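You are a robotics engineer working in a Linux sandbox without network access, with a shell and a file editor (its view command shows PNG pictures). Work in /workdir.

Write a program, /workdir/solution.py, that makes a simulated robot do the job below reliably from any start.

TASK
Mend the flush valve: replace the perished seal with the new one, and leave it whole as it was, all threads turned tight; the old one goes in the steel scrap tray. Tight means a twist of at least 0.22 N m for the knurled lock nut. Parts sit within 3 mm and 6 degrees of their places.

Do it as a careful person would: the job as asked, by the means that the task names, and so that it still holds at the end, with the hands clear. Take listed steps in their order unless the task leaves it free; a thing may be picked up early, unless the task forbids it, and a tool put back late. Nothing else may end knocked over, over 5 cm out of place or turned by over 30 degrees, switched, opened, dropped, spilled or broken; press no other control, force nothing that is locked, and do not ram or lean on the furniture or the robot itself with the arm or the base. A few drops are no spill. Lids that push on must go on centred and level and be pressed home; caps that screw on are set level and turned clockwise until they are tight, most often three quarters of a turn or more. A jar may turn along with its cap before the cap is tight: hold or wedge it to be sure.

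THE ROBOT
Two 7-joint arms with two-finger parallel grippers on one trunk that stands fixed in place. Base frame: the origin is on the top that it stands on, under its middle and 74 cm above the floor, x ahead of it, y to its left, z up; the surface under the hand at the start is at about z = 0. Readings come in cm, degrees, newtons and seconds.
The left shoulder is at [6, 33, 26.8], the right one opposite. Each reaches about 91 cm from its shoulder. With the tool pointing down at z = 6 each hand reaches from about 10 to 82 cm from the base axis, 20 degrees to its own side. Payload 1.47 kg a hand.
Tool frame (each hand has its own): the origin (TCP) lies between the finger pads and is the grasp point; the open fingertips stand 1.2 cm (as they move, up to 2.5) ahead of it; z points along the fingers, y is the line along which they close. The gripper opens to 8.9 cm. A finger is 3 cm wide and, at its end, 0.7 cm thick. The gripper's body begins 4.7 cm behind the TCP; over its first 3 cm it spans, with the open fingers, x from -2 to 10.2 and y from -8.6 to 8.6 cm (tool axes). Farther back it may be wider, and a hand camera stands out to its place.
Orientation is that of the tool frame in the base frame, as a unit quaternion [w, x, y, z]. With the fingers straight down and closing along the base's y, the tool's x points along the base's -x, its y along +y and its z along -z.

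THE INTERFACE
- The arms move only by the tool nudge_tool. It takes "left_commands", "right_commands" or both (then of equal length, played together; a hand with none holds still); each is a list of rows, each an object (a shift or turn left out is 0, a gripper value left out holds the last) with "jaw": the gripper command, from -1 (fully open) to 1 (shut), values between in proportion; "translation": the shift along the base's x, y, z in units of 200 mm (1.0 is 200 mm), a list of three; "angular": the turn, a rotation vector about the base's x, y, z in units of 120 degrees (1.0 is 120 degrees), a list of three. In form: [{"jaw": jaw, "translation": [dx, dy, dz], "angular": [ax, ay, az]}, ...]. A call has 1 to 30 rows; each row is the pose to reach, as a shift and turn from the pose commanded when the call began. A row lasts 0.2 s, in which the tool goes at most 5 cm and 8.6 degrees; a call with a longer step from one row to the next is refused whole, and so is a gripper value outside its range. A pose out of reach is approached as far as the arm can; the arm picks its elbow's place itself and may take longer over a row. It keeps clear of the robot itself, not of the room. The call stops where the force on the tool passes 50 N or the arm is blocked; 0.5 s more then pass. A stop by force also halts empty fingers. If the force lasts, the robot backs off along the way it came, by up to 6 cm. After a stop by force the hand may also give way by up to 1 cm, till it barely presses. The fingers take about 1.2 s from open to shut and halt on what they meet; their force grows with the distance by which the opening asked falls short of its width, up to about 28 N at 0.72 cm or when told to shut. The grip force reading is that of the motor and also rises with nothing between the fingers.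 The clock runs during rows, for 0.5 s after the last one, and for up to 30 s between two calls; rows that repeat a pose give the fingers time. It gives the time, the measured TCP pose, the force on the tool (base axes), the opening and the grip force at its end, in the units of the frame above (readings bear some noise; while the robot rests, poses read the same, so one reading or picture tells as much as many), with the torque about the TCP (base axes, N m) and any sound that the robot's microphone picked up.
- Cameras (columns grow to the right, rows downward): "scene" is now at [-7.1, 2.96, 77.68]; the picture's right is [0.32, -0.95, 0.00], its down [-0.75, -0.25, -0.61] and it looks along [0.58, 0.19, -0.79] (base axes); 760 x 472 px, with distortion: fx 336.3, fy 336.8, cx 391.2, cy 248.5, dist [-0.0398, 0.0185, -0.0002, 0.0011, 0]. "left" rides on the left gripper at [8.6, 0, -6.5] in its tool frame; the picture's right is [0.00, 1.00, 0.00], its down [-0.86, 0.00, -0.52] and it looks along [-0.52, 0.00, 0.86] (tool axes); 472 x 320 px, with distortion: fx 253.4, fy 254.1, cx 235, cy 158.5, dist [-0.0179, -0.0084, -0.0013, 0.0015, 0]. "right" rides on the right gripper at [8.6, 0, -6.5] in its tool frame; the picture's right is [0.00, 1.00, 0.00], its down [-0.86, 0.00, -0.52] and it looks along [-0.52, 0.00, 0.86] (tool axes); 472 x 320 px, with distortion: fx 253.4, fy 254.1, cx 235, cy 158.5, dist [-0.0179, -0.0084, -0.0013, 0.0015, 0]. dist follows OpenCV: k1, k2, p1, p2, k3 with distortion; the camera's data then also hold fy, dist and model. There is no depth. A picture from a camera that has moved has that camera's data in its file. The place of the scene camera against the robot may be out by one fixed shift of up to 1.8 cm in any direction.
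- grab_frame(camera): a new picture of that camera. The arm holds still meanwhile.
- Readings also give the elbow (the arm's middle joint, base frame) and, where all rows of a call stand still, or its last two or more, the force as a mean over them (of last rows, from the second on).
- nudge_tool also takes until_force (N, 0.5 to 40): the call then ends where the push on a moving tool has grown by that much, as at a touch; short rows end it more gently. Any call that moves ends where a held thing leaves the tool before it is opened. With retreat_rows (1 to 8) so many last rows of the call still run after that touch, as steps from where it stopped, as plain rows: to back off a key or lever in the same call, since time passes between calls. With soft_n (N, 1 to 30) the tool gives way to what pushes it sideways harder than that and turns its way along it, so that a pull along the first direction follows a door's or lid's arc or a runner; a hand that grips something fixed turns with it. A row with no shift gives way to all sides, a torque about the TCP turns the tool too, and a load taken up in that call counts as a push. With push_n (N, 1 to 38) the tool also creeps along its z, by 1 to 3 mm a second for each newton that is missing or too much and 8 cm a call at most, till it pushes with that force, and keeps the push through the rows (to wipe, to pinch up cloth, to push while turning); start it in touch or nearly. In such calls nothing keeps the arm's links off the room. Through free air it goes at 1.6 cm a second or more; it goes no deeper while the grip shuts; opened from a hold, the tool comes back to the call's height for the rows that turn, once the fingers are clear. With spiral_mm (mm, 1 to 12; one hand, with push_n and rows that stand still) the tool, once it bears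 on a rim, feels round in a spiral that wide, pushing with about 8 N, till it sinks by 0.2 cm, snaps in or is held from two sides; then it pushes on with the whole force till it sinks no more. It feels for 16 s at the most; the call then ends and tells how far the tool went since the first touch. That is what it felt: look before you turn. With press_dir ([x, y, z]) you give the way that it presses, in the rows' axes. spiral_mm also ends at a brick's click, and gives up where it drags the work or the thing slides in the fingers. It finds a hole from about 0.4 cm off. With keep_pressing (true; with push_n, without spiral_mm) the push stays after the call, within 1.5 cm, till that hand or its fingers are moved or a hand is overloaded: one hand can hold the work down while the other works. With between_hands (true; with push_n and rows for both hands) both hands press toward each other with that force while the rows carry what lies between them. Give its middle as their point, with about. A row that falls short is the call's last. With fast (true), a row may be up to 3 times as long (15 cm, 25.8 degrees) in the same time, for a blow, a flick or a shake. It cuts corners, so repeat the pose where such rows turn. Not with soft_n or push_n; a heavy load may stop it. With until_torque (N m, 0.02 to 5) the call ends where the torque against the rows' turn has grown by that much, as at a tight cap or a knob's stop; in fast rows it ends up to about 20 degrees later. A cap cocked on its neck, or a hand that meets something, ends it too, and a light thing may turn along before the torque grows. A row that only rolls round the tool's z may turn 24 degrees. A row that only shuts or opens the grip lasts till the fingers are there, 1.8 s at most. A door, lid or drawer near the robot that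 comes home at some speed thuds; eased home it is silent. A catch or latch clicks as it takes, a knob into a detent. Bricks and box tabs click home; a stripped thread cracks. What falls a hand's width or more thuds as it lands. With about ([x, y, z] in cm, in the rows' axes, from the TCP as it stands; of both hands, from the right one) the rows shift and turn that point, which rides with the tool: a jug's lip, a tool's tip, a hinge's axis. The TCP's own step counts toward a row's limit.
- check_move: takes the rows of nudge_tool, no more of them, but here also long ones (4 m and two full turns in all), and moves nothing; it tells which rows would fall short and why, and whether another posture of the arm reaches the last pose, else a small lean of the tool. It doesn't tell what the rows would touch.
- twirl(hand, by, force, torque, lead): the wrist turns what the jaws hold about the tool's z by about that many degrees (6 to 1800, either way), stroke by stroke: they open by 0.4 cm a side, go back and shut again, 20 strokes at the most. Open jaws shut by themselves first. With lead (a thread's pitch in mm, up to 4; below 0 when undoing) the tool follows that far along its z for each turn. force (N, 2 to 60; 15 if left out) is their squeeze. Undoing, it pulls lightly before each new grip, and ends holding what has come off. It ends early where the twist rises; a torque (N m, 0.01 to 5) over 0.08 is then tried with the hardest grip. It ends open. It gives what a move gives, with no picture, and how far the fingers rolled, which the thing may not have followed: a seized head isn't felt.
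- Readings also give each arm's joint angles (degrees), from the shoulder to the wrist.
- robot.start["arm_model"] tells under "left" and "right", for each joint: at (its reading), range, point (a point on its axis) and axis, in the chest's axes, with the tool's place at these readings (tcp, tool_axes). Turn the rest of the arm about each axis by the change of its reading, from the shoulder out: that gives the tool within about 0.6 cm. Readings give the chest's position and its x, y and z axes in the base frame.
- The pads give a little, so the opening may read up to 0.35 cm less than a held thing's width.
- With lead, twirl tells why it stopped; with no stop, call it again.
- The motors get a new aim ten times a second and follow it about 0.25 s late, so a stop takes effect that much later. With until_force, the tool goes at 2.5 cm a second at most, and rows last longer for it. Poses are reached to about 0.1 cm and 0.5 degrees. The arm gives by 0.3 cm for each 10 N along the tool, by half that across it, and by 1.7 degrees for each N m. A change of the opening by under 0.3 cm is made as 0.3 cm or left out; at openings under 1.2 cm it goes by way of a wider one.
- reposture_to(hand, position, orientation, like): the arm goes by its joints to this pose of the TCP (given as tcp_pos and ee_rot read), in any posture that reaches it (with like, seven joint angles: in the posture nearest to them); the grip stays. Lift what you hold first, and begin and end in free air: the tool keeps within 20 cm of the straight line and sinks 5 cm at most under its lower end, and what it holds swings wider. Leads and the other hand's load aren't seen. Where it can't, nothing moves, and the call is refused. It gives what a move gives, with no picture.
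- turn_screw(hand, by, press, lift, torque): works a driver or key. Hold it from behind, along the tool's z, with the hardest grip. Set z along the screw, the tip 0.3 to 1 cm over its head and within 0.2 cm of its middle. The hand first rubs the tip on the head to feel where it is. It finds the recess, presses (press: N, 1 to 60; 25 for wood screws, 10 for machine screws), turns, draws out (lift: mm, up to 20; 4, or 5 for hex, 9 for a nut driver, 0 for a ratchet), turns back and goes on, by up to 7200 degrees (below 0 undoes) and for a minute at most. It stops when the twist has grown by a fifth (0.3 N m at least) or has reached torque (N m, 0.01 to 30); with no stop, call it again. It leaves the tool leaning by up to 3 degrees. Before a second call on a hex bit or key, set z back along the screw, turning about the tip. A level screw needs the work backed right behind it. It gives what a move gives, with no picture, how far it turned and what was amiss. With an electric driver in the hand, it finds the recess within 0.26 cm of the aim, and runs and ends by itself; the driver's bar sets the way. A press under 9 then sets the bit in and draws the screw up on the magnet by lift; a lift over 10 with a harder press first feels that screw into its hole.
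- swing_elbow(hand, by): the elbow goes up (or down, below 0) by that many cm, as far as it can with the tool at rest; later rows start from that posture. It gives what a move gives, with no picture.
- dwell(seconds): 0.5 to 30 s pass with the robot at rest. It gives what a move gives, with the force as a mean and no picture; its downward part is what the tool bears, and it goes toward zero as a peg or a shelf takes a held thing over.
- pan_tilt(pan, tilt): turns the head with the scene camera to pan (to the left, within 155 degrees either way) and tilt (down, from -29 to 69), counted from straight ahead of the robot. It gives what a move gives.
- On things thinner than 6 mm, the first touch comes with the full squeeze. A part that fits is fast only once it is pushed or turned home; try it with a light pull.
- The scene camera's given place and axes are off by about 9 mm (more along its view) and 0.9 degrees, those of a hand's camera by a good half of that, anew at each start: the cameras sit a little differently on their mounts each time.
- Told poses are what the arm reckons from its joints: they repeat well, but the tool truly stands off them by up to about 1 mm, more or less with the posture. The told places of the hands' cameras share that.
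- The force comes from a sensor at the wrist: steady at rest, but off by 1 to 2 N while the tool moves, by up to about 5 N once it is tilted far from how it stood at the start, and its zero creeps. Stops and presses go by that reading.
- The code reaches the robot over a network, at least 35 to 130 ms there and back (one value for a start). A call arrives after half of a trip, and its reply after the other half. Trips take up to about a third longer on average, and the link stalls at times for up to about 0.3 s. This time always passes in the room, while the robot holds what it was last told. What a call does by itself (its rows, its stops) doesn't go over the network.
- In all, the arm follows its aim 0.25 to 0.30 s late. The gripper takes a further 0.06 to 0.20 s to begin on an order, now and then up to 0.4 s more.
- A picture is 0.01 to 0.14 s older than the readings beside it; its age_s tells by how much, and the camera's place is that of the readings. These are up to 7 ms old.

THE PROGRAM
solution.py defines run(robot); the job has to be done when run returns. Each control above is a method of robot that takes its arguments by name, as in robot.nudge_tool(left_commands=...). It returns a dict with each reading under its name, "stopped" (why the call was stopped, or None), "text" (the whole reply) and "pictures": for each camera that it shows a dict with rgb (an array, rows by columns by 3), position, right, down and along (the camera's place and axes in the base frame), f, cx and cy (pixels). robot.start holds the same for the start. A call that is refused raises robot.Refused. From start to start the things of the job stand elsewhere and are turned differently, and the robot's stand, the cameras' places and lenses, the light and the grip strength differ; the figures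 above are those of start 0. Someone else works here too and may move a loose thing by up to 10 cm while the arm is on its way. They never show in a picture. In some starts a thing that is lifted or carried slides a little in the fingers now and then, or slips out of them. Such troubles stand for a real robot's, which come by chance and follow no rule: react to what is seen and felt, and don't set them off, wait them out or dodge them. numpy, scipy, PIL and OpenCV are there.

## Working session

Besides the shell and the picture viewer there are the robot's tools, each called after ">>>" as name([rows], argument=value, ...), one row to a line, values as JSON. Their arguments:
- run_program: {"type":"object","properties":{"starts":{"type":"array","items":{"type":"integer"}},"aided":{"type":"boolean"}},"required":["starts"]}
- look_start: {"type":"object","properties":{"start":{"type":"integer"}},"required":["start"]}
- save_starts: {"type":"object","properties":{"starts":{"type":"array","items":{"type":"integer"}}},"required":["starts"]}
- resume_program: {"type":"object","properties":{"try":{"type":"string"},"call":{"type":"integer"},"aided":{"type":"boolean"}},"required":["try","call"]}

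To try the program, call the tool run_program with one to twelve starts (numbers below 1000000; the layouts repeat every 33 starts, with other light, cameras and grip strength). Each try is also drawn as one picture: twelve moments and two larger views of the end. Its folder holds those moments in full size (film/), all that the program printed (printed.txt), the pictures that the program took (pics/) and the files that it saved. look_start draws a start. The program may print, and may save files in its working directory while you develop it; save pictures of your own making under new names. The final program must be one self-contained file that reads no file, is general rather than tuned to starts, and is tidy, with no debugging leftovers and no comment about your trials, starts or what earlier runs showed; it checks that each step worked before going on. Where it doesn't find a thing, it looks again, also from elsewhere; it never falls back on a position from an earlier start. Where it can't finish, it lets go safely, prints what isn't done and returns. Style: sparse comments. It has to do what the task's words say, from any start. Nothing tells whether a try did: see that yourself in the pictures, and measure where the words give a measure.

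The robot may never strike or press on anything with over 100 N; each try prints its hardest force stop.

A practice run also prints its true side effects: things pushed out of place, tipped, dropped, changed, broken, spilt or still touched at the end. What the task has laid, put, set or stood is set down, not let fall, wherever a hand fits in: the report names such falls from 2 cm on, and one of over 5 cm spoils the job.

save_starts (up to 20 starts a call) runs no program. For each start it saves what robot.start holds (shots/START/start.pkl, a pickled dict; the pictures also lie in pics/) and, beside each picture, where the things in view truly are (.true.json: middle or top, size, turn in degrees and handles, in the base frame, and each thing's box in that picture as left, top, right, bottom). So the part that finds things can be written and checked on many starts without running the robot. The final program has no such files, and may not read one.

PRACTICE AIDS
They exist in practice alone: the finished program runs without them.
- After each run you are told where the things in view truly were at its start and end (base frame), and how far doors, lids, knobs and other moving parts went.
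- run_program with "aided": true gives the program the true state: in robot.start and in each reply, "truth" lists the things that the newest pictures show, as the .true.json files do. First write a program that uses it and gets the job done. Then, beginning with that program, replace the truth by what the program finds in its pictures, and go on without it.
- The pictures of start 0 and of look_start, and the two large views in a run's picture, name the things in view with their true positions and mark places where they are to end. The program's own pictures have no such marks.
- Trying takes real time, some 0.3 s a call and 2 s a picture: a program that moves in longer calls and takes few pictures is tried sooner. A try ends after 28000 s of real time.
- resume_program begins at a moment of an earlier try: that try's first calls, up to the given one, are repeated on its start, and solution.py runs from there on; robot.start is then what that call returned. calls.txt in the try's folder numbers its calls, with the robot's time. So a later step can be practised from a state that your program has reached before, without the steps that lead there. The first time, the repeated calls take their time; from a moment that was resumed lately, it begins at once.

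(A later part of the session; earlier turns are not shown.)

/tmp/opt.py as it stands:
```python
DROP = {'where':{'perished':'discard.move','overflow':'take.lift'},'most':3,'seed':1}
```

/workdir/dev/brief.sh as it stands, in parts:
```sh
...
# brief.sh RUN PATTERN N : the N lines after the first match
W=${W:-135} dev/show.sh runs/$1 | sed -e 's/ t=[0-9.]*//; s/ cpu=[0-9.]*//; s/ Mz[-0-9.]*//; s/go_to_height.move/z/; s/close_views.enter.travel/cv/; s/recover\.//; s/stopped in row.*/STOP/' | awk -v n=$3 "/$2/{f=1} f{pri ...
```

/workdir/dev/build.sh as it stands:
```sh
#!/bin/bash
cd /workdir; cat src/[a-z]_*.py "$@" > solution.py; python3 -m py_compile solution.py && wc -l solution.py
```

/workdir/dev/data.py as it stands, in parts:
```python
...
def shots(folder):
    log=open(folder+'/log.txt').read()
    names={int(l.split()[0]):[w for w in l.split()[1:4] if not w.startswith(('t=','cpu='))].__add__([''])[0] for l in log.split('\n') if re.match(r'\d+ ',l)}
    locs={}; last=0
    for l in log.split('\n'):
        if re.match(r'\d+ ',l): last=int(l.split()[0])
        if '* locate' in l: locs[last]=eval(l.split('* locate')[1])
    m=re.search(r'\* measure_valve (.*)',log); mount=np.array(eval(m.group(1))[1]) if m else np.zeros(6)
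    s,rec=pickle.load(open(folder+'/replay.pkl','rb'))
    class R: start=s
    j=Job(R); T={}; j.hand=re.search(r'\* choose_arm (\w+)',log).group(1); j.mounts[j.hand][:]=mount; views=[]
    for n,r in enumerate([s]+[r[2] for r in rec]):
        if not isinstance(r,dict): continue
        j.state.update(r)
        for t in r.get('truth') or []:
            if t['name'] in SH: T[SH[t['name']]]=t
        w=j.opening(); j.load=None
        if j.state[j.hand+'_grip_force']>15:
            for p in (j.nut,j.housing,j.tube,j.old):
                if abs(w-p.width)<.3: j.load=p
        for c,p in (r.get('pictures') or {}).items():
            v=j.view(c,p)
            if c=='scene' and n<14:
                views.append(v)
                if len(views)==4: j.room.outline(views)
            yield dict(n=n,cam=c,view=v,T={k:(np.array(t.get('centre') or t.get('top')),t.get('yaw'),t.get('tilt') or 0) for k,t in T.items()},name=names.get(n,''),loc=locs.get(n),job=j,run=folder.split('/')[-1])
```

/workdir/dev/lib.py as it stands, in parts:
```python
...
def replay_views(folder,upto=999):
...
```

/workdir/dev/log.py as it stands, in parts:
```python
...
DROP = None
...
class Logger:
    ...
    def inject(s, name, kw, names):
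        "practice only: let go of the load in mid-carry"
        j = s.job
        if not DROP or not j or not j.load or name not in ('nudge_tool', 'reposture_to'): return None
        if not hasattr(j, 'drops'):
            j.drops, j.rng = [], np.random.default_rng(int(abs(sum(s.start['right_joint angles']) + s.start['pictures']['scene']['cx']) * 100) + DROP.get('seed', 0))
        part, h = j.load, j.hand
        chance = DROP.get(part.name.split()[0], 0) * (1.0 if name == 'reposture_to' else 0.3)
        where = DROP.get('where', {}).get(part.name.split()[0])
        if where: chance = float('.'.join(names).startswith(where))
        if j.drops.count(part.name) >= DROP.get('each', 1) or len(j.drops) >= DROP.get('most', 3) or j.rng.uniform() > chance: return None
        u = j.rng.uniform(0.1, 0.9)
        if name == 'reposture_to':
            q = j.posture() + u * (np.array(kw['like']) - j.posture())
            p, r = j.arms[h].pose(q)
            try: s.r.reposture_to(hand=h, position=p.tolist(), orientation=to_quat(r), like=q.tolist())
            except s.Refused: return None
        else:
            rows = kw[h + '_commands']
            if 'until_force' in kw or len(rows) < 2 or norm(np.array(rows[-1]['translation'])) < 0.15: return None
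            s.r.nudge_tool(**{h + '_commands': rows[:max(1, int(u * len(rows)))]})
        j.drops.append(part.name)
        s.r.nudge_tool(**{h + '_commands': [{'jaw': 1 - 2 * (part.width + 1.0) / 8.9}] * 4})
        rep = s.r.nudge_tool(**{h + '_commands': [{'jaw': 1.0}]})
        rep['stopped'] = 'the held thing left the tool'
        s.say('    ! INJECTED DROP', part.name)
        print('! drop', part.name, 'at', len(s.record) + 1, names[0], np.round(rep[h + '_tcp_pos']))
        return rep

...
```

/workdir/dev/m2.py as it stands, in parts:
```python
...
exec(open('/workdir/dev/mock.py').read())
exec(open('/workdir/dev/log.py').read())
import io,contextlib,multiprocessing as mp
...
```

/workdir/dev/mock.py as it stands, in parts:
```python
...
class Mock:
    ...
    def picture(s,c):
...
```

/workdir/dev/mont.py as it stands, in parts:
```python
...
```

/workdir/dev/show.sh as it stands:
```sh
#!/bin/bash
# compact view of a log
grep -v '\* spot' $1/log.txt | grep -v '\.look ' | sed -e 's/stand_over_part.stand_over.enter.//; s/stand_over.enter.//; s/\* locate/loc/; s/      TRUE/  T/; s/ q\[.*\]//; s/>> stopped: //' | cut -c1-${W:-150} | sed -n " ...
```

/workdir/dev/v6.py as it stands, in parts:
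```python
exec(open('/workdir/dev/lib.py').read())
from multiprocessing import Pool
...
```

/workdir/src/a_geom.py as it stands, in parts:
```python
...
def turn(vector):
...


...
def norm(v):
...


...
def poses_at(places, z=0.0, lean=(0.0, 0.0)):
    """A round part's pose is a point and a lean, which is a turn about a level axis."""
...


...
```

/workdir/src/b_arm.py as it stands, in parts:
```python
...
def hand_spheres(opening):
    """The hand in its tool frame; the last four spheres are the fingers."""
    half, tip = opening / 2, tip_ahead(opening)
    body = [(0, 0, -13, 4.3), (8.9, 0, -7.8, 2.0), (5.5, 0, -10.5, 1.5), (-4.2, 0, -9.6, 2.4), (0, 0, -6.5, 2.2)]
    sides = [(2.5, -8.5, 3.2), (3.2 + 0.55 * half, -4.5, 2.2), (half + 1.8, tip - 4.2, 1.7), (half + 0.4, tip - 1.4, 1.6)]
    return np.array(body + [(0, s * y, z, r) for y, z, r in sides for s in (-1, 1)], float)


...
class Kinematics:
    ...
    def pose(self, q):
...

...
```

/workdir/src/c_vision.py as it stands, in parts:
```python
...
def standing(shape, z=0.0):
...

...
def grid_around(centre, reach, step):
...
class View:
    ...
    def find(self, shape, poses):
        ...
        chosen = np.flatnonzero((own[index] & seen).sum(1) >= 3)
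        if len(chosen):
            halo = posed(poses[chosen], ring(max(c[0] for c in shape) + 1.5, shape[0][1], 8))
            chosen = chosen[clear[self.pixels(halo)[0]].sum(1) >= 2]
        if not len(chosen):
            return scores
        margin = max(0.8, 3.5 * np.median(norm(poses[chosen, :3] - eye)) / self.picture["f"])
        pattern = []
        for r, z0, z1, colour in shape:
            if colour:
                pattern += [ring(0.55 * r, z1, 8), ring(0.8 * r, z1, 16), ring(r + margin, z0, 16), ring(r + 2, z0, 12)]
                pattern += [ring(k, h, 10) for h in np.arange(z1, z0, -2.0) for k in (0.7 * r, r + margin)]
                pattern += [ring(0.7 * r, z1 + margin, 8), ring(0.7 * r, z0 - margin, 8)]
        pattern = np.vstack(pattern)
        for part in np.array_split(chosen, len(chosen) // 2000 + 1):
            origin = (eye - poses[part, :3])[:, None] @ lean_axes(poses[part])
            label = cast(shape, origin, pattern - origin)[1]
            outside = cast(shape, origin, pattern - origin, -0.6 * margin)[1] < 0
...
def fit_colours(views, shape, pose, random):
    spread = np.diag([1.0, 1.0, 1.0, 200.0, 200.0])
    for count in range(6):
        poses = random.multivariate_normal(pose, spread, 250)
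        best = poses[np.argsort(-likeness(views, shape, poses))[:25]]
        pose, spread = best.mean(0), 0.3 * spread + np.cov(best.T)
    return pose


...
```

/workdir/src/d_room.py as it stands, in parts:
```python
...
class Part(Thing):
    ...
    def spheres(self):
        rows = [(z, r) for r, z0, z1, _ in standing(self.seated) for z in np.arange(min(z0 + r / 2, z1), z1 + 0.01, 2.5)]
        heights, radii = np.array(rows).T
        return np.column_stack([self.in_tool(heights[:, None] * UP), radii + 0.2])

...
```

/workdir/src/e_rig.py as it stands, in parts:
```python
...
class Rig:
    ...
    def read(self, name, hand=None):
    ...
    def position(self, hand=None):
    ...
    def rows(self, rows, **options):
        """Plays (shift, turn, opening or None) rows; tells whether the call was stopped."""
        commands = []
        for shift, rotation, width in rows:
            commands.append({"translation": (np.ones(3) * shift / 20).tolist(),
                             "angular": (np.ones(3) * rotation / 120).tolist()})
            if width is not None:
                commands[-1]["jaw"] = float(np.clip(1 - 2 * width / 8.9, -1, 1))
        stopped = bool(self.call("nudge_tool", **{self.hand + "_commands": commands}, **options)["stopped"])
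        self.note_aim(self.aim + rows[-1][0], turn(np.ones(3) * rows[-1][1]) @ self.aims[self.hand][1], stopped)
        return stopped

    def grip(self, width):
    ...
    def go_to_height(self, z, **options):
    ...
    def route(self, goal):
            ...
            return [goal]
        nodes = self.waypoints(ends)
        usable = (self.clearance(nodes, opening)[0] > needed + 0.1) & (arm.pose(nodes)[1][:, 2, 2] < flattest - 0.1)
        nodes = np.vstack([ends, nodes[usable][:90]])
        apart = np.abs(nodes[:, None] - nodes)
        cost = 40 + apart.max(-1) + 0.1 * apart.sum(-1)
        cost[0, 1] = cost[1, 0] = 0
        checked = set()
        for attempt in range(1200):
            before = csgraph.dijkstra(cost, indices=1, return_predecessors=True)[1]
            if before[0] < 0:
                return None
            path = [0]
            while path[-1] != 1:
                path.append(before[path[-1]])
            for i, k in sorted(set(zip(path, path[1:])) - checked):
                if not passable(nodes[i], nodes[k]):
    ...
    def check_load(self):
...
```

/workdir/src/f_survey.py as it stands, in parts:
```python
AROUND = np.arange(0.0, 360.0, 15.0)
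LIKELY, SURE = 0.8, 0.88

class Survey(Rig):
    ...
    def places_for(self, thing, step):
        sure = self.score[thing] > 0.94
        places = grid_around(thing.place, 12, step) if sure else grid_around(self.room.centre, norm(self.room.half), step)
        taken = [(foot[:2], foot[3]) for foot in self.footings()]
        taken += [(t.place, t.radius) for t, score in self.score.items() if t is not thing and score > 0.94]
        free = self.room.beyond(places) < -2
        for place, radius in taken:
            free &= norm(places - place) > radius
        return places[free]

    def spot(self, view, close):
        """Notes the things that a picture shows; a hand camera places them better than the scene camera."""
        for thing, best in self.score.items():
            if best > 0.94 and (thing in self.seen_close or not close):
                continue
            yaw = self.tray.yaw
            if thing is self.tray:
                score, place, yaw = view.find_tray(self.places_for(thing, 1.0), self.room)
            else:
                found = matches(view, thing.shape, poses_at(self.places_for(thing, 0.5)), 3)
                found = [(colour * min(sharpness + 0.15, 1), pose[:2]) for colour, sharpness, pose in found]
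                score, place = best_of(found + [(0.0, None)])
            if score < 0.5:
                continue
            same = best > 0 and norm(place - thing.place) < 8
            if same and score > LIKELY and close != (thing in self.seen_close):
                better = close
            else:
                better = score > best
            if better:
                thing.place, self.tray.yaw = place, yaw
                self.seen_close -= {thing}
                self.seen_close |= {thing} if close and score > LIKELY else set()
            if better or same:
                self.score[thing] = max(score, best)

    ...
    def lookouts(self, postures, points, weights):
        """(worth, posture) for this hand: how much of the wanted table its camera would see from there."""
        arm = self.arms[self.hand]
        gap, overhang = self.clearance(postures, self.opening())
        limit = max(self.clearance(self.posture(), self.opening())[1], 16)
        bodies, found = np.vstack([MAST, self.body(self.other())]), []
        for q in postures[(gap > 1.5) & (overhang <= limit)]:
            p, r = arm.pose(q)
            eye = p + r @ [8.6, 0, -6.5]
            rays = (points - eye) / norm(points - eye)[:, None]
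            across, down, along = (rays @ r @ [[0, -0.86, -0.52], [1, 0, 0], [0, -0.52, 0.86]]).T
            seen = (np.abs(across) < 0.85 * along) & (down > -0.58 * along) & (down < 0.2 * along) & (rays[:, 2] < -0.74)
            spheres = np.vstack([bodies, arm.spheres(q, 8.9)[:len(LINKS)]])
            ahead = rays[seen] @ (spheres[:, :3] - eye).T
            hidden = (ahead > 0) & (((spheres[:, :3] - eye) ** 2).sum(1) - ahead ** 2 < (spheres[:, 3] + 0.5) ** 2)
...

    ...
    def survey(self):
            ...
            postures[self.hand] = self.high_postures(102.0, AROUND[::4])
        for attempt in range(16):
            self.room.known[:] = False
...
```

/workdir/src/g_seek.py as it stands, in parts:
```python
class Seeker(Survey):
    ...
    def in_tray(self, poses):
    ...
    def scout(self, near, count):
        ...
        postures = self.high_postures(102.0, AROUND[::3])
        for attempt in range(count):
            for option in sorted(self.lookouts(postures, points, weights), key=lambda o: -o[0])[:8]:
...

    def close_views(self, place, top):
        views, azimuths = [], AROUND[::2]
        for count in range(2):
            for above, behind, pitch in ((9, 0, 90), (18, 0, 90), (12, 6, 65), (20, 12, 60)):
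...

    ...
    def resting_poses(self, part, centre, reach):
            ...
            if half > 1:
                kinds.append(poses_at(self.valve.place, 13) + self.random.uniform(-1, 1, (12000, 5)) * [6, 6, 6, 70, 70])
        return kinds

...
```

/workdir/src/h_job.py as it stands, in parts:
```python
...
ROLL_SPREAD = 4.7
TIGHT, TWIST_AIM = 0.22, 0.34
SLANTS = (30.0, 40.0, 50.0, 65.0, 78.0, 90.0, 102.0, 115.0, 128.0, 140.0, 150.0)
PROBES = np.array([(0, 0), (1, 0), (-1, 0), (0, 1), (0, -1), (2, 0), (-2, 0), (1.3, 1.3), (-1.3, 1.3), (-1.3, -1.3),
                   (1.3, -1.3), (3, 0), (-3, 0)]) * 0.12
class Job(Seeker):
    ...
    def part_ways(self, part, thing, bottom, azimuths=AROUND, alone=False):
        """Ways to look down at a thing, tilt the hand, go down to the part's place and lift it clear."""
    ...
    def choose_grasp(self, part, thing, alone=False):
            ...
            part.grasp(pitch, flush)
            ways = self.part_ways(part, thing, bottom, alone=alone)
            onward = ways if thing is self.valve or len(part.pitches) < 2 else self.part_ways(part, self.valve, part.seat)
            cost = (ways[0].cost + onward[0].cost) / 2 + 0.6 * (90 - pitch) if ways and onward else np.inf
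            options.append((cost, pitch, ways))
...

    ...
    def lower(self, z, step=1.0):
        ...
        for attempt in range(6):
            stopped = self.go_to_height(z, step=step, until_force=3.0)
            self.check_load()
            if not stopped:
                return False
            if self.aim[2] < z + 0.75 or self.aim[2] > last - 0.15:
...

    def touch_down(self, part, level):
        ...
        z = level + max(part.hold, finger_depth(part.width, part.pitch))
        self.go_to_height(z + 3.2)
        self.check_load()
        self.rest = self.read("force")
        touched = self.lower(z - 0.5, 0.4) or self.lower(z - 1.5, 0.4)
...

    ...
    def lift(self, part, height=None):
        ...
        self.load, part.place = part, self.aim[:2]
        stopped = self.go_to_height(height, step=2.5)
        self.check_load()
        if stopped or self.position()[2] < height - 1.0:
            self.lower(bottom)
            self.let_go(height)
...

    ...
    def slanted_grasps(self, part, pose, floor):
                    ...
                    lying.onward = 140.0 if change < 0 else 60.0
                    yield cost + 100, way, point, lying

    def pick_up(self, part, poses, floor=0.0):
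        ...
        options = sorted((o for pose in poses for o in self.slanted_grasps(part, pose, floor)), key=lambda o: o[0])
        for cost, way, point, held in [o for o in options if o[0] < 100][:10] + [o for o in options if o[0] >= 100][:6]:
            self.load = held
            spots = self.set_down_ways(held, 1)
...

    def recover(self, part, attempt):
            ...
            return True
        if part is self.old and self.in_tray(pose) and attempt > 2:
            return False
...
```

```bash
cd /workdir; for s in 9 13 5; do echo "== $s"; W=170 dev/show.sh runs/032_start$s | awk '/INJECTED DROP perished/{f=1} f{print; if(++k>=62) exit}' | sed -e 's/ t=[0-9.]*//; s/ cpu=[0-9.]*//; s/ Mz[-0-9.]*//; s/go_to_height.move/z/; s/close_views.enter.travel/cv/; s/recover\.//; s/stopped in row.*/STOP/' | grep -v "hunt\.\| grip\| z [LR]" | awk '/new seal/{exit} {print}' | cut -c1-140; done
```

```text
== 9
    ! INJECTED DROP perished seal
140 discard.move L p[81.57 31.17 14.03] az-45 F[0.7 -0.4 0.4] w0.00
  T old[82.3, 25.2, 0.7]/100.0/tilt180
141 discard.touch_down.z L p[81.67 31.16 6.33] az-45 F[1.0 -0.1 0.5] w0.00
    * sightings [(0.61, [82.1, 25.1, 0.6, 0.0, 0.0]), (0.48, [82.8, 31.7, 0.6, 0.0, 0.0]), (0.38, [91.5, 30.1, 0.6, 0.0, 0.0])]
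    * fit_part (0.54, [80.67, 24.78, 1.78, -23.45, 22.55], -0.25)
    * sightings [(0.66, [82.0, 25.7, 0.6, 0.0, 0.0]), (0.46, [82.7, 32.6, 0.6, 0.0, 0.0]), (0.41, [82.1, 28.4, 0.6, 0.0, 0.0])]
    * fit_part (0.56, [82.24, 25.07, 0.65, 0.0, 0.0], -0.25)
    * sightings [(0.65, [82.1, 25.0, 0.6, 0.0, 0.0]), (0.46, [82.9, 31.6, 0.6, 0.0, 0.0]), (0.41, [51.6, 0.2, 0.2, 0.0, 0.0])]
    * fit_part (0.53, [82.19, 25.04, 0.65, 0.0, 0.0], -0.25)
167 take.travel L p[26.88 27.10 7.98] az90 F[0.3 -0.4 0.3] w8.88
== 13
    ! INJECTED DROP perished seal
206 discard.move R p[15.67 5.60 13.99] az120 F[0.2 -0.3 -0.7] w0.00
  T old[9.7, 6.9, 2.2]/-107.0/tilt135
207 discard.touch_down.z R p[15.66 5.60 6.34] az120 F[-0.3 -0.1 0.2] w0.00
    * sightings [(0.44, [17.6, 6.5, 0.6, 0.0, 0.0]), (0.43, [-6.2, 42.1, 0.2, 0.0, 0.0]), (0.43, [11.0, 5.1, 0.6, 0.0, 0.0])]
    * fit_part (0.44, [17.07, 6.56, 0.65, 0.0, 0.0], -0.25)
    * sightings [(0.53, [11.6, 4.9, 0.6, 0.0, 0.0]), (0.39, [37.6, -4.5, 0.2, 0.0, 0.0]), (0.38, [18.0, 6.6, 0.6, 0.0, 0.0])]
    * fit_part (0.44, [11.52, 4.56, 2.11, -23.38, 8.62], -0.25)
    * sightings [(0.42, [9.6, 12.7, 0.6, 0.0, 0.0]), (0.38, [37.6, -4.8, 0.2, 0.0, 0.0]), (0.36, [18.0, 6.2, 0.6, 0.0, 0.0])]
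    * fit_part (0.57, [9.96, 7.01, 2.5, -5.15, 35.22], -0.25)
234 pick_up.travel R p[11.28 7.21 20.64] az-172 F[-0.4 -0.4 -0.2] w8.88
235 pick_up.grip R p[11.32 7.19 20.61] az-172 F[-0.1 -0.5 -0.3] w6.60
236 pick_up.z R p[11.31 7.23 13.36] az-172 F[0.3 -0.4 -0.8] w6.60
237 pick_up.close_in.lower.z R p[11.31 7.19 5.59] az-172 F[0.4 -0.5 -0.2] w6.60
238 pick_up.close_in.lower.z R p[11.34 7.18 3.97] az-172 F[0.2 -0.9 0.2] w6.60 >> STOP
239 pick_up.close_in R p[11.30 7.19 4.42] az-172 F[0.2 -0.3 -0.4] w6.60
240 pick_up.close_in.shut_on.grip R p[11.34 7.18 4.33] az-172 F[0.1 -0.1 -0.3] w1.00 >> STOP
  T old[8.8, 8.5, 2.4]/-107.0/tilt125 tray[13.2, 9.6, 0.4]/-76.0
241 pick_up.close_in.grip R p[11.32 7.20 4.31] az-172 F[0.1 0.1 -0.3] w5.96
  T old[8.7, 8.7, 2.4]/-106.0/tilt125
    * sightings [(0.49, [17.4, 6.4, 0.6, 0.0, 0.0]), (0.44, [8.4, 13.5, 0.6, 0.0, 0.0]), (0.41, [10.5, 5.0, 0.6, 0.0, 0.0])]
    * fit_part (0.44, [11.05, 4.73, 1.57, -26.71, 13.64], -0.25)
    * sightings [(0.55, [11.3, 5.0, 0.6, 0.0, 0.0]), (0.45, [9.2, 13.7, 0.6, 0.0, 0.0]), (0.35, [37.6, -4.6, 0.2, 0.0, 0.0])]
    * fit_part (0.45, [17.74, 5.6, 1.49, -45.25, -48.87], -0.25)
259 pick_up.travel R p[16.06 6.90 19.43] az-51 F[0.1 0.0 -0.6] w8.88
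260 pick_up.grip R p[16.08 6.90 19.42] az-51 F[0.4 0.0 -0.7] w6.55
261 pick_up.z R p[16.08 6.90 12.14] az-51 F[-0.4 0.3 -0.5] w6.55
262 pick_up.close_in.lower.z R p[16.12 6.96 5.25] az-51 F[0.2 0.0 -0.2] w6.55 >> STOP
  T old[8.7, 8.6, 2.4]/-106.0/tilt125 tray[13.3, 9.5, 0.4]/-76.0
263 pick_up.close_in.lower.z R p[16.12 6.98 5.20] az-51 F[0.5 0.0 -0.7] w6.55 >> STOP
  T old[8.8, 8.4, 2.4]/-106.0/tilt125 tray[13.3, 9.2, 0.4]/-76.0
== 5
    ! INJECTED DROP perished seal
144 discard.move L p[79.65 32.32 13.97] az-45 F[-0.1 0.8 0.9] w0.00
  T old[81.4, 28.0, 0.7]/160.0/tilt180
145 discard.touch_down.z L p[79.67 32.34 6.43] az-45 F[-0.1 0.5 0.6] w0.00
    * sightings [(0.51, [79.3, 30.4, 0.6, 0.0, 0.0]), (0.5, [80.6, 24.0, 0.6, 0.0, 0.0]), (0.44, [67.9, 9.5, 0.2, 0.0, 0.0])]
    * fit_part (0.58, [87.23, 32.17, 2.7, -1.63, 15.22], -0.25)
155 pick_up.travel L p[86.90 32.11 21.24] az-174 F[-0.4 0.6 0.3] w8.89
156 pick_up.grip L p[86.91 32.12 21.20] az-174 F[-0.6 0.6 0.5] w6.61
157 pick_up.z L p[86.91 32.18 13.94] az-174 F[-0.6 0.6 0.2] w6.61
158 pick_up.close_in.lower.z L p[86.93 32.15 6.21] az-174 F[-0.5 0.5 0.7] w6.61
159 pick_up.close_in.lower.z L p[86.91 32.19 4.40] az-174 F[-0.5 0.4 1.0] w6.61
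160 pick_up.close_in.shut_on.grip L p[86.94 32.14 4.40] az-174 F[-0.1 0.5 1.1] w0.30
  T old[81.3, 26.3, 0.7]/153.0/tilt180 tray[83.2, 26.4, 0.4]/-174.0
161 pick_up.close_in.grip L p[86.92 32.15 4.39] az-174 F[-0.3 0.5 0.8] w5.93
  T tray[83.3, 26.3, 0.4]/-175.0
    * sightings [(0.52, [80.0, 23.0, 0.6, 0.0, 0.0]), (0.52, [79.3, 30.7, 0.6, 0.0, 0.0]), (0.38, [88.0, 30.9, 0.6, 0.0, 0.0])]
    * fit_part (0.51, [78.63, 29.42, 1.61, 22.53, 26.19], -0.25)
    * sightings [(0.54, [79.2, 30.6, 0.6, 0.0, 0.0]), (0.51, [80.1, 22.3, 0.6, 0.0, 0.0]), (0.41, [69.6, 17.8, 0.2, 0.0, 0.0])]
    * fit_part (0.52, [79.63, 29.61, 1.31, 33.5, 25.19], -0.25)
178 take.travel L p[53.12 27.36 27.84] az-78 F[0.3 0.7 1.1] w8.89
179 take.travel L p[23.17 24.52 10.01] az-150 F[0.5 1.1 1.1] w8.89
```

```bash
cd /workdir; cat > /tmp/a2.py <<'E'
exec(open('/workdir/dev/lib.py').read())
import re
ims=[]
for st in (2,9,13,5):
    f=f'/workdir/runs/032_start{st}'; L=open(f+'/log.txt').read().split('\n')
    i0=[i for i,l in enumerate(L) if 'DROP perished' in l][0]
    ns=[int(l.split()[0]) for l in L[i0:] if re.match(r'\d+ .*close_views.look',l)][:2]
    row=[v.picture['rgb'][:,:,::-1] for n,c,v,T,j in replay_views(f,max(ns)) if n in ns]
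    ims.append(np.hstack(row))
cv2.imwrite('/tmp/v.png',np.vstack(ims))
E
python3 /tmp/a2.py
```

```text
(no output)
```

View /tmp/v.png

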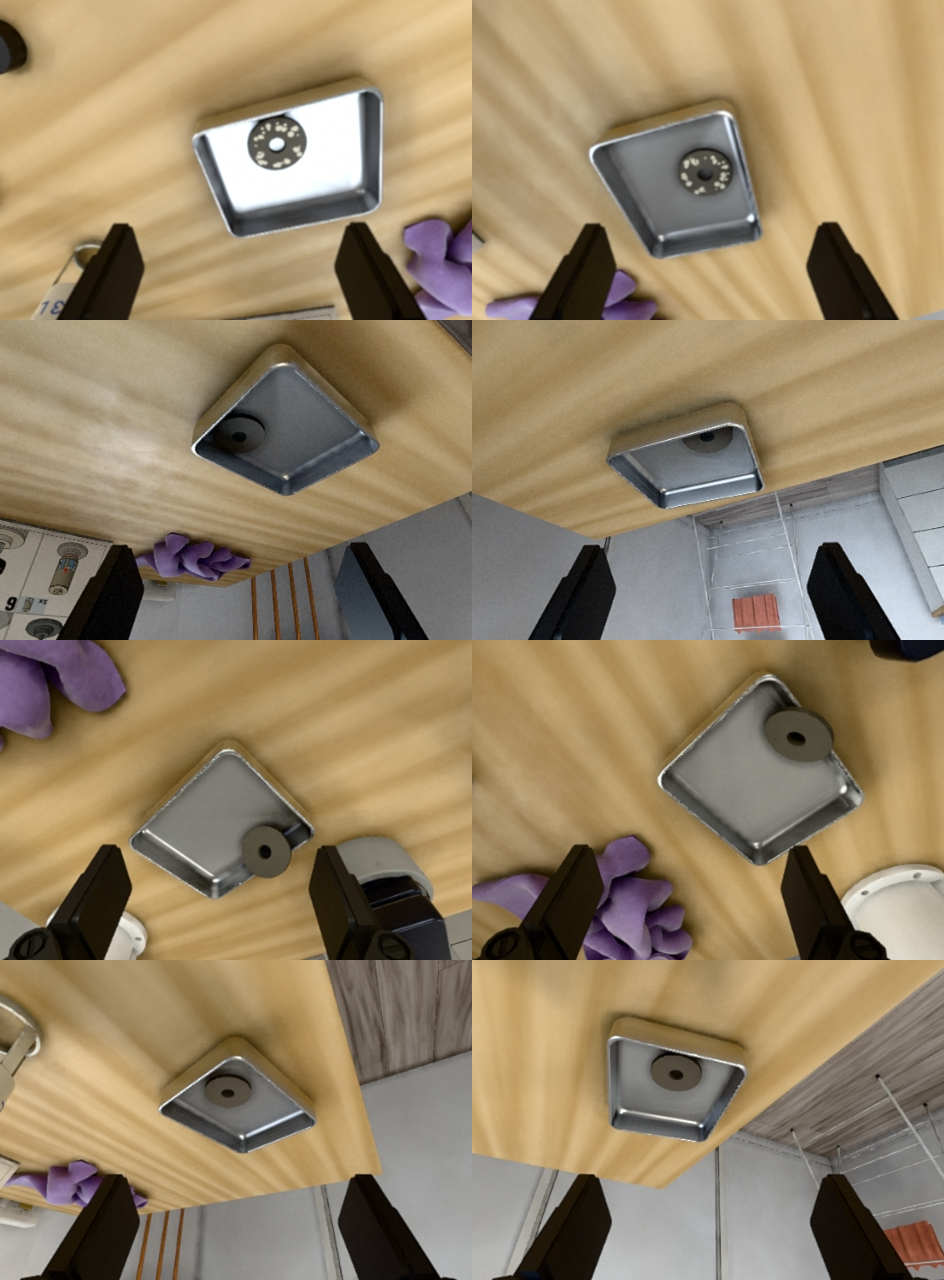

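```bash
cd /workdir; python3 - <<'E'
def sub(p,old,new,cnt=1):
    s=open(p).read(); assert s.count(old)>=1,(p,old); open(p,'w').write(s.replace(old,new))
sub('src/h_job.py','if part is self.old and self.in_tray(pose) and attempt > 2:','if part is self.old and self.in_tray(pose) and (attempt > 2 or pose[3:].any()):')
sub('src/e_rig.py','''turn(np.ones(3) * rows[-1][1]) @ self.aims[self.hand][1], stopped)
''','''turn(np.ones(3) * rows[-1][1]) @ self.aims[self.hand][1], stopped)
        self.check_load()
''')
sub('src/h_job.py','''            stopped = self.go_to_height(z, step=step, until_force=3.0)
            self.check_load()
            if not stopped:
''','''            if not self.go_to_height(z, step=step, until_force=3.0):
''')
sub('src/h_job.py','''        self.go_to_height(z + 3.2)
        self.check_load()
''','''        self.go_to_height(z + 3.2)
''')
sub('src/h_job.py','''        stopped = self.go_to_height(height, step=2.5)
        self.check_load()
        if stopped or self.position()[2] < height - 1.0:
''','''        if self.go_to_height(height, step=2.5) or self.position()[2] < height - 1.0:
''')
E
grep -n check_load src/*.py; W=170 dev/show.sh runs/031_start16 | awk '/take.lift.*w0|lock nut|nut\[.*tilt/{print}' | head -20;  grep -n "left the tool" runs/031_start16/log.txt | cut -c1-220
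```

```text
src/e_rig.py:98:        self.check_load()
src/e_rig.py:267:            self.check_load()
src/e_rig.py:278:    def check_load(self):
  T nut[47.1, 19.2, 16.1]/-46.0/tilt1
  T nut[47.0, 19.2, 16.2]/-46.0/tilt1
  T nut[47.0, 19.2, 16.4]/-46.0/tilt1
  T nut[47.0, 19.2, 16.6]/-46.0/tilt1
  T nut[47.0, 19.1, 17.1]/-46.0/tilt1
  T nut[47.0, 19.2, 18.7]/-46.0/tilt1
  T nut[58.5, 7.4, 18.8]/-105.0/tilt1
  T nut[58.6, 7.5, 4.1]/-105.0/tilt1
  T nut[58.6, 7.4, 0.8]/-105.0/tilt1
    loc ('lock nut', np.True_, [58.53, 7.38])
263 t=453.1 take.lift.go_to_height.move L p[58.49 7.44 20.64] az-75 F[-0.1 -0.1 -0.6] Mz0.000 w0.00 >> heard: thud | stopped in row 8 (left hand): the held thing left the
    loc ('lock nut', np.True_, [59.66, 8.94])
280 t=473.4 take.lift.go_to_height.move L p[59.72 8.93 12.24] az150 F[-0.2 -0.4 -0.4] Mz-0.010 w0.00 >> stopped in row 5 (left hand): the held thing left the tool; the co
    loc ('lock nut', np.True_, [59.75, 8.82])
420:263 t=453.1 take.lift.go_to_height.move L p[58.49 7.44 20.64] az-75 F[-0.1 -0.1 -0.6] Mz0.000 w0.00 >> heard: thud | stopped in row 8 (left hand): the held thing left the tool; the commanded pose is now the measured 
441:280 t=473.4 take.lift.go_to_height.move L p[59.72 8.93 12.24] az150 F[-0.2 -0.4 -0.4] Mz-0.010 w0.00 >> stopped in row 5 (left hand): the held thing left the tool; the commanded pose is now the measured one
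```

```bash
cd /workdir; dev/build.sh; awk 'length>120{print FILENAME": "FNR": "length}' src/*.py; python3 - <<'E'
import ast,re,collections
src=open('/workdir/solution.py').read(); t=ast.parse(src)
defs=set()
for n in ast.walk(t):
    if isinstance(n,(ast.FunctionDef,ast.ClassDef)): defs.add(n.name)
    if isinstance(n,ast.Name) and isinstance(n.ctx,ast.Store): defs.add(n.id)
    if isinstance(n,ast.Attribute) and isinstance(n.ctx,ast.Store): defs.add(n.attr)
loads=collections.Counter()
for n in ast.walk(t):
    if isinstance(n,ast.Name) and isinstance(n.ctx,ast.Load): loads[n.id]+=1
    if isinstance(n,ast.Attribute) and isinstance(n.ctx,ast.Load): loads[n.attr]+=1
print('never loaded:',[d for d in defs if not loads[d]])
for f in ast.walk(t):
    if isinstance(f,ast.FunctionDef):
        st={n.id for n in ast.walk(f) if isinstance(n,ast.Name) and isinstance(n.ctx,ast.Store)}|{a.arg for a in f.args.args}
        ld={n.id for n in ast.walk(f) if isinstance(n,ast.Name) and isinstance(n.ctx,ast.Load)}
        u=st-ld-{'_','self'}
        if u: print(f.name,u)
E
```

```text
1962 solution.py
src/b_arm.py: 27: 122
src/d_room.py: 68: 121
src/f_survey.py: 25: 122
src/f_survey.py: 91: 121
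src/g_seek.py: 88: 121
src/h_job.py: 94: 122
never loaded: ['_', 'run']
fit_colours {'count'}
outline {'colour'}
route {'attempt'}
survey {'attempt'}
scout {'attempt'}
close_views {'count'}
stand_over {'attempt'}
lower {'attempt'}
reach_nut {'attempt'}
unscrew {'count'}
take {'attempt'}
pick_up {'cost'}
discard {'attempt'}
screw_on {'count'}
```

```bash
cd /workdir; python3 - <<'E'
import re
def sub(p,old,new):
    s=open(p).read(); assert s.count(old)==1,(p,old,s.count(old)); open(p,'w').write(s.replace(old,new))
sub('src/b_arm.py','''    sides = [(2.5, -8.5, 3.2), (3.2 + 0.55 * half, -4.5, 2.2), (half + 1.8, tip - 4.2, 1.7), (half + 0.4, tip - 1.4, 1.6)]
''','''    sides = [(2.5, -8.5, 3.2), (3.2 + 0.55 * half, -4.5, 2.2),
             (half + 1.8, tip - 4.2, 1.7), (half + 0.4, tip - 1.4, 1.6)]
''')
sub('src/d_room.py','''        rows = [(z, r) for r, z0, z1, _ in standing(self.seated) for z in np.arange(min(z0 + r / 2, z1), z1 + 0.01, 2.5)]
''','''        rows = [(z, r) for r, z0, z1, _ in standing(self.seated)
                for z in np.arange(min(z0 + r / 2, z1), z1 + 0.01, 2.5)]
''')
sub('src/f_survey.py','''        sure = self.score[thing] > 0.94
        places = grid_around(thing.place, 12, step) if sure else grid_around(self.room.centre, norm(self.room.half), step)
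''','''        centre, reach = (thing.place, 12) if self.score[thing] > CERTAIN else (self.room.centre, norm(self.room.half))
        places = grid_around(centre, reach, step)
''')
sub('src/f_survey.py','LIKELY, SURE = 0.8, 0.88','LIKELY, SURE, CERTAIN = 0.8, 0.88, 0.94')
sub('src/f_survey.py','score > 0.94]','score > CERTAIN]')
sub('src/f_survey.py','best > 0.94 and','best > CERTAIN and')
sub('src/f_survey.py','''            seen = (np.abs(across) < 0.85 * along) & (down > -0.58 * along) & (down < 0.2 * along) & (rays[:, 2] < -0.74)
''','''            framed = (np.abs(across) < 0.85 * along) & (down > -0.58 * along) & (down < 0.2 * along)
            seen = framed & (rays[:, 2] < -0.74)
''')
sub('src/g_seek.py','''                kinds.append(poses_at(self.valve.place, 13) + self.random.uniform(-1, 1, (12000, 5)) * [6, 6, 6, 70, 70])
''','''                scatter = self.random.uniform(-1, 1, (12000, 5)) * [6, 6, 6, 70, 70]
                kinds.append(poses_at(self.valve.place, 13) + scatter)
''')
sub('src/h_job.py','''            ways = self.part_ways(part, thing, bottom, alone=alone)
            onward = ways if thing is self.valve or len(part.pitches) < 2 else self.part_ways(part, self.valve, part.seat)
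''','''            onward = ways = self.part_ways(part, thing, bottom, alone=alone)
            if thing is not self.valve and len(part.pitches) > 1:
                onward = self.part_ways(part, self.valve, part.seat)
''')
sub('src/c_vision.py','for count in range(6):','for _ in range(6):')
sub('src/c_vision.py','''        for r, z0, z1, colour in shape:
            for z in (z0, z1):''','''        for r, z0, z1, _ in shape:
            for z in (z0, z1):''')
sub('src/e_rig.py','for attempt in range(1200):','for _ in range(1200):')
sub('src/f_survey.py','for attempt in range(16):','for _ in range(16):')
sub('src/g_seek.py','for attempt in range(count):','for _ in range(count):')
sub('src/g_seek.py','for count in range(2):','for _ in range(2):')
s=open('src/h_job.py').read()
import ast
for name,pat in (('stand_over','attempt'),('lower','attempt'),('reach_nut','attempt'),('unscrew','count'),('take','attempt'),('discard','attempt'),('screw_on','count')):
    i=s.index(f'    def {name}(self'); k=s.index(f'for {pat} in range',i); s=s[:k]+s[k:].replace(f'for {pat} in','for _ in',1)
s=s.replace('''        for cost, way, point, held in [o for o in options if o[0] < 100][:10] + [o for o in options if o[0] >= 100][:6]:
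''','''        direct, moving = [o for o in options if o[0] < DETOUR], [o for o in options if o[0] >= DETOUR]
        for _, way, point, held in direct[:10] + moving[:6]:
''').replace('yield cost + 100, way','yield cost + DETOUR, way').replace('TIGHT, TWIST_AIM = 0.22, 0.34\n','TIGHT, TWIST_AIM = 0.22, 0.34\nDETOUR = 100.0\n')
open('src/h_job.py','w').write(s)
p='dev/log.py'; s=open(p).read()
s=s.replace("""        where = DROP.get('where', {}).get(part.name.split()[0])
""","""        where = DROP.get('where', {}).get(part.name.split()[0])
        if 'one' in DROP:
            if not hasattr(j, 'victim'): j.victim = DROP['one'][j.rng.integers(len(DROP['one']))]
            if part.name.split()[0] != j.victim: return None
            chance = 0.45 if 'lift' in names else 0.25 if name == 'reposture_to' else 0.1
""")
open(p,'w').write(s)
E
awk 'length>120{print FILENAME": "FNR": "length}' src/*.py; echo "DROP = {'one':['lock','housing','overflow','perished','perished','new','new'],'each':2,'most':2,'seed':5}" > /tmp/opt.py; dev/build.sh dev/log.py; python3 dev/m2.py 13 0 1 3| tail -5;  dev/build.sh dev/log.py /tmp/opt.py
```

```text
2134 solution.py
13 OK r calls 426 sim 549.4 real 33 {'table': (0.1, 183), 'box0': (0.6, 16)}
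0 OK l calls 257 sim 378.8 real 19 {'table': (0.1, 105), 'edge': (-4.4, 8)}
1 OK l calls 350 sim 479.7 real 30 {'table': (0.1, 152), 'box0': (1.7, 147), 'edge': (0.8, 293)}
3 OK l calls 370 sim 500.3 real 28 {'table': (0.1, 156), 'box0': (-1.2, 298)}
2135 solution.py
```

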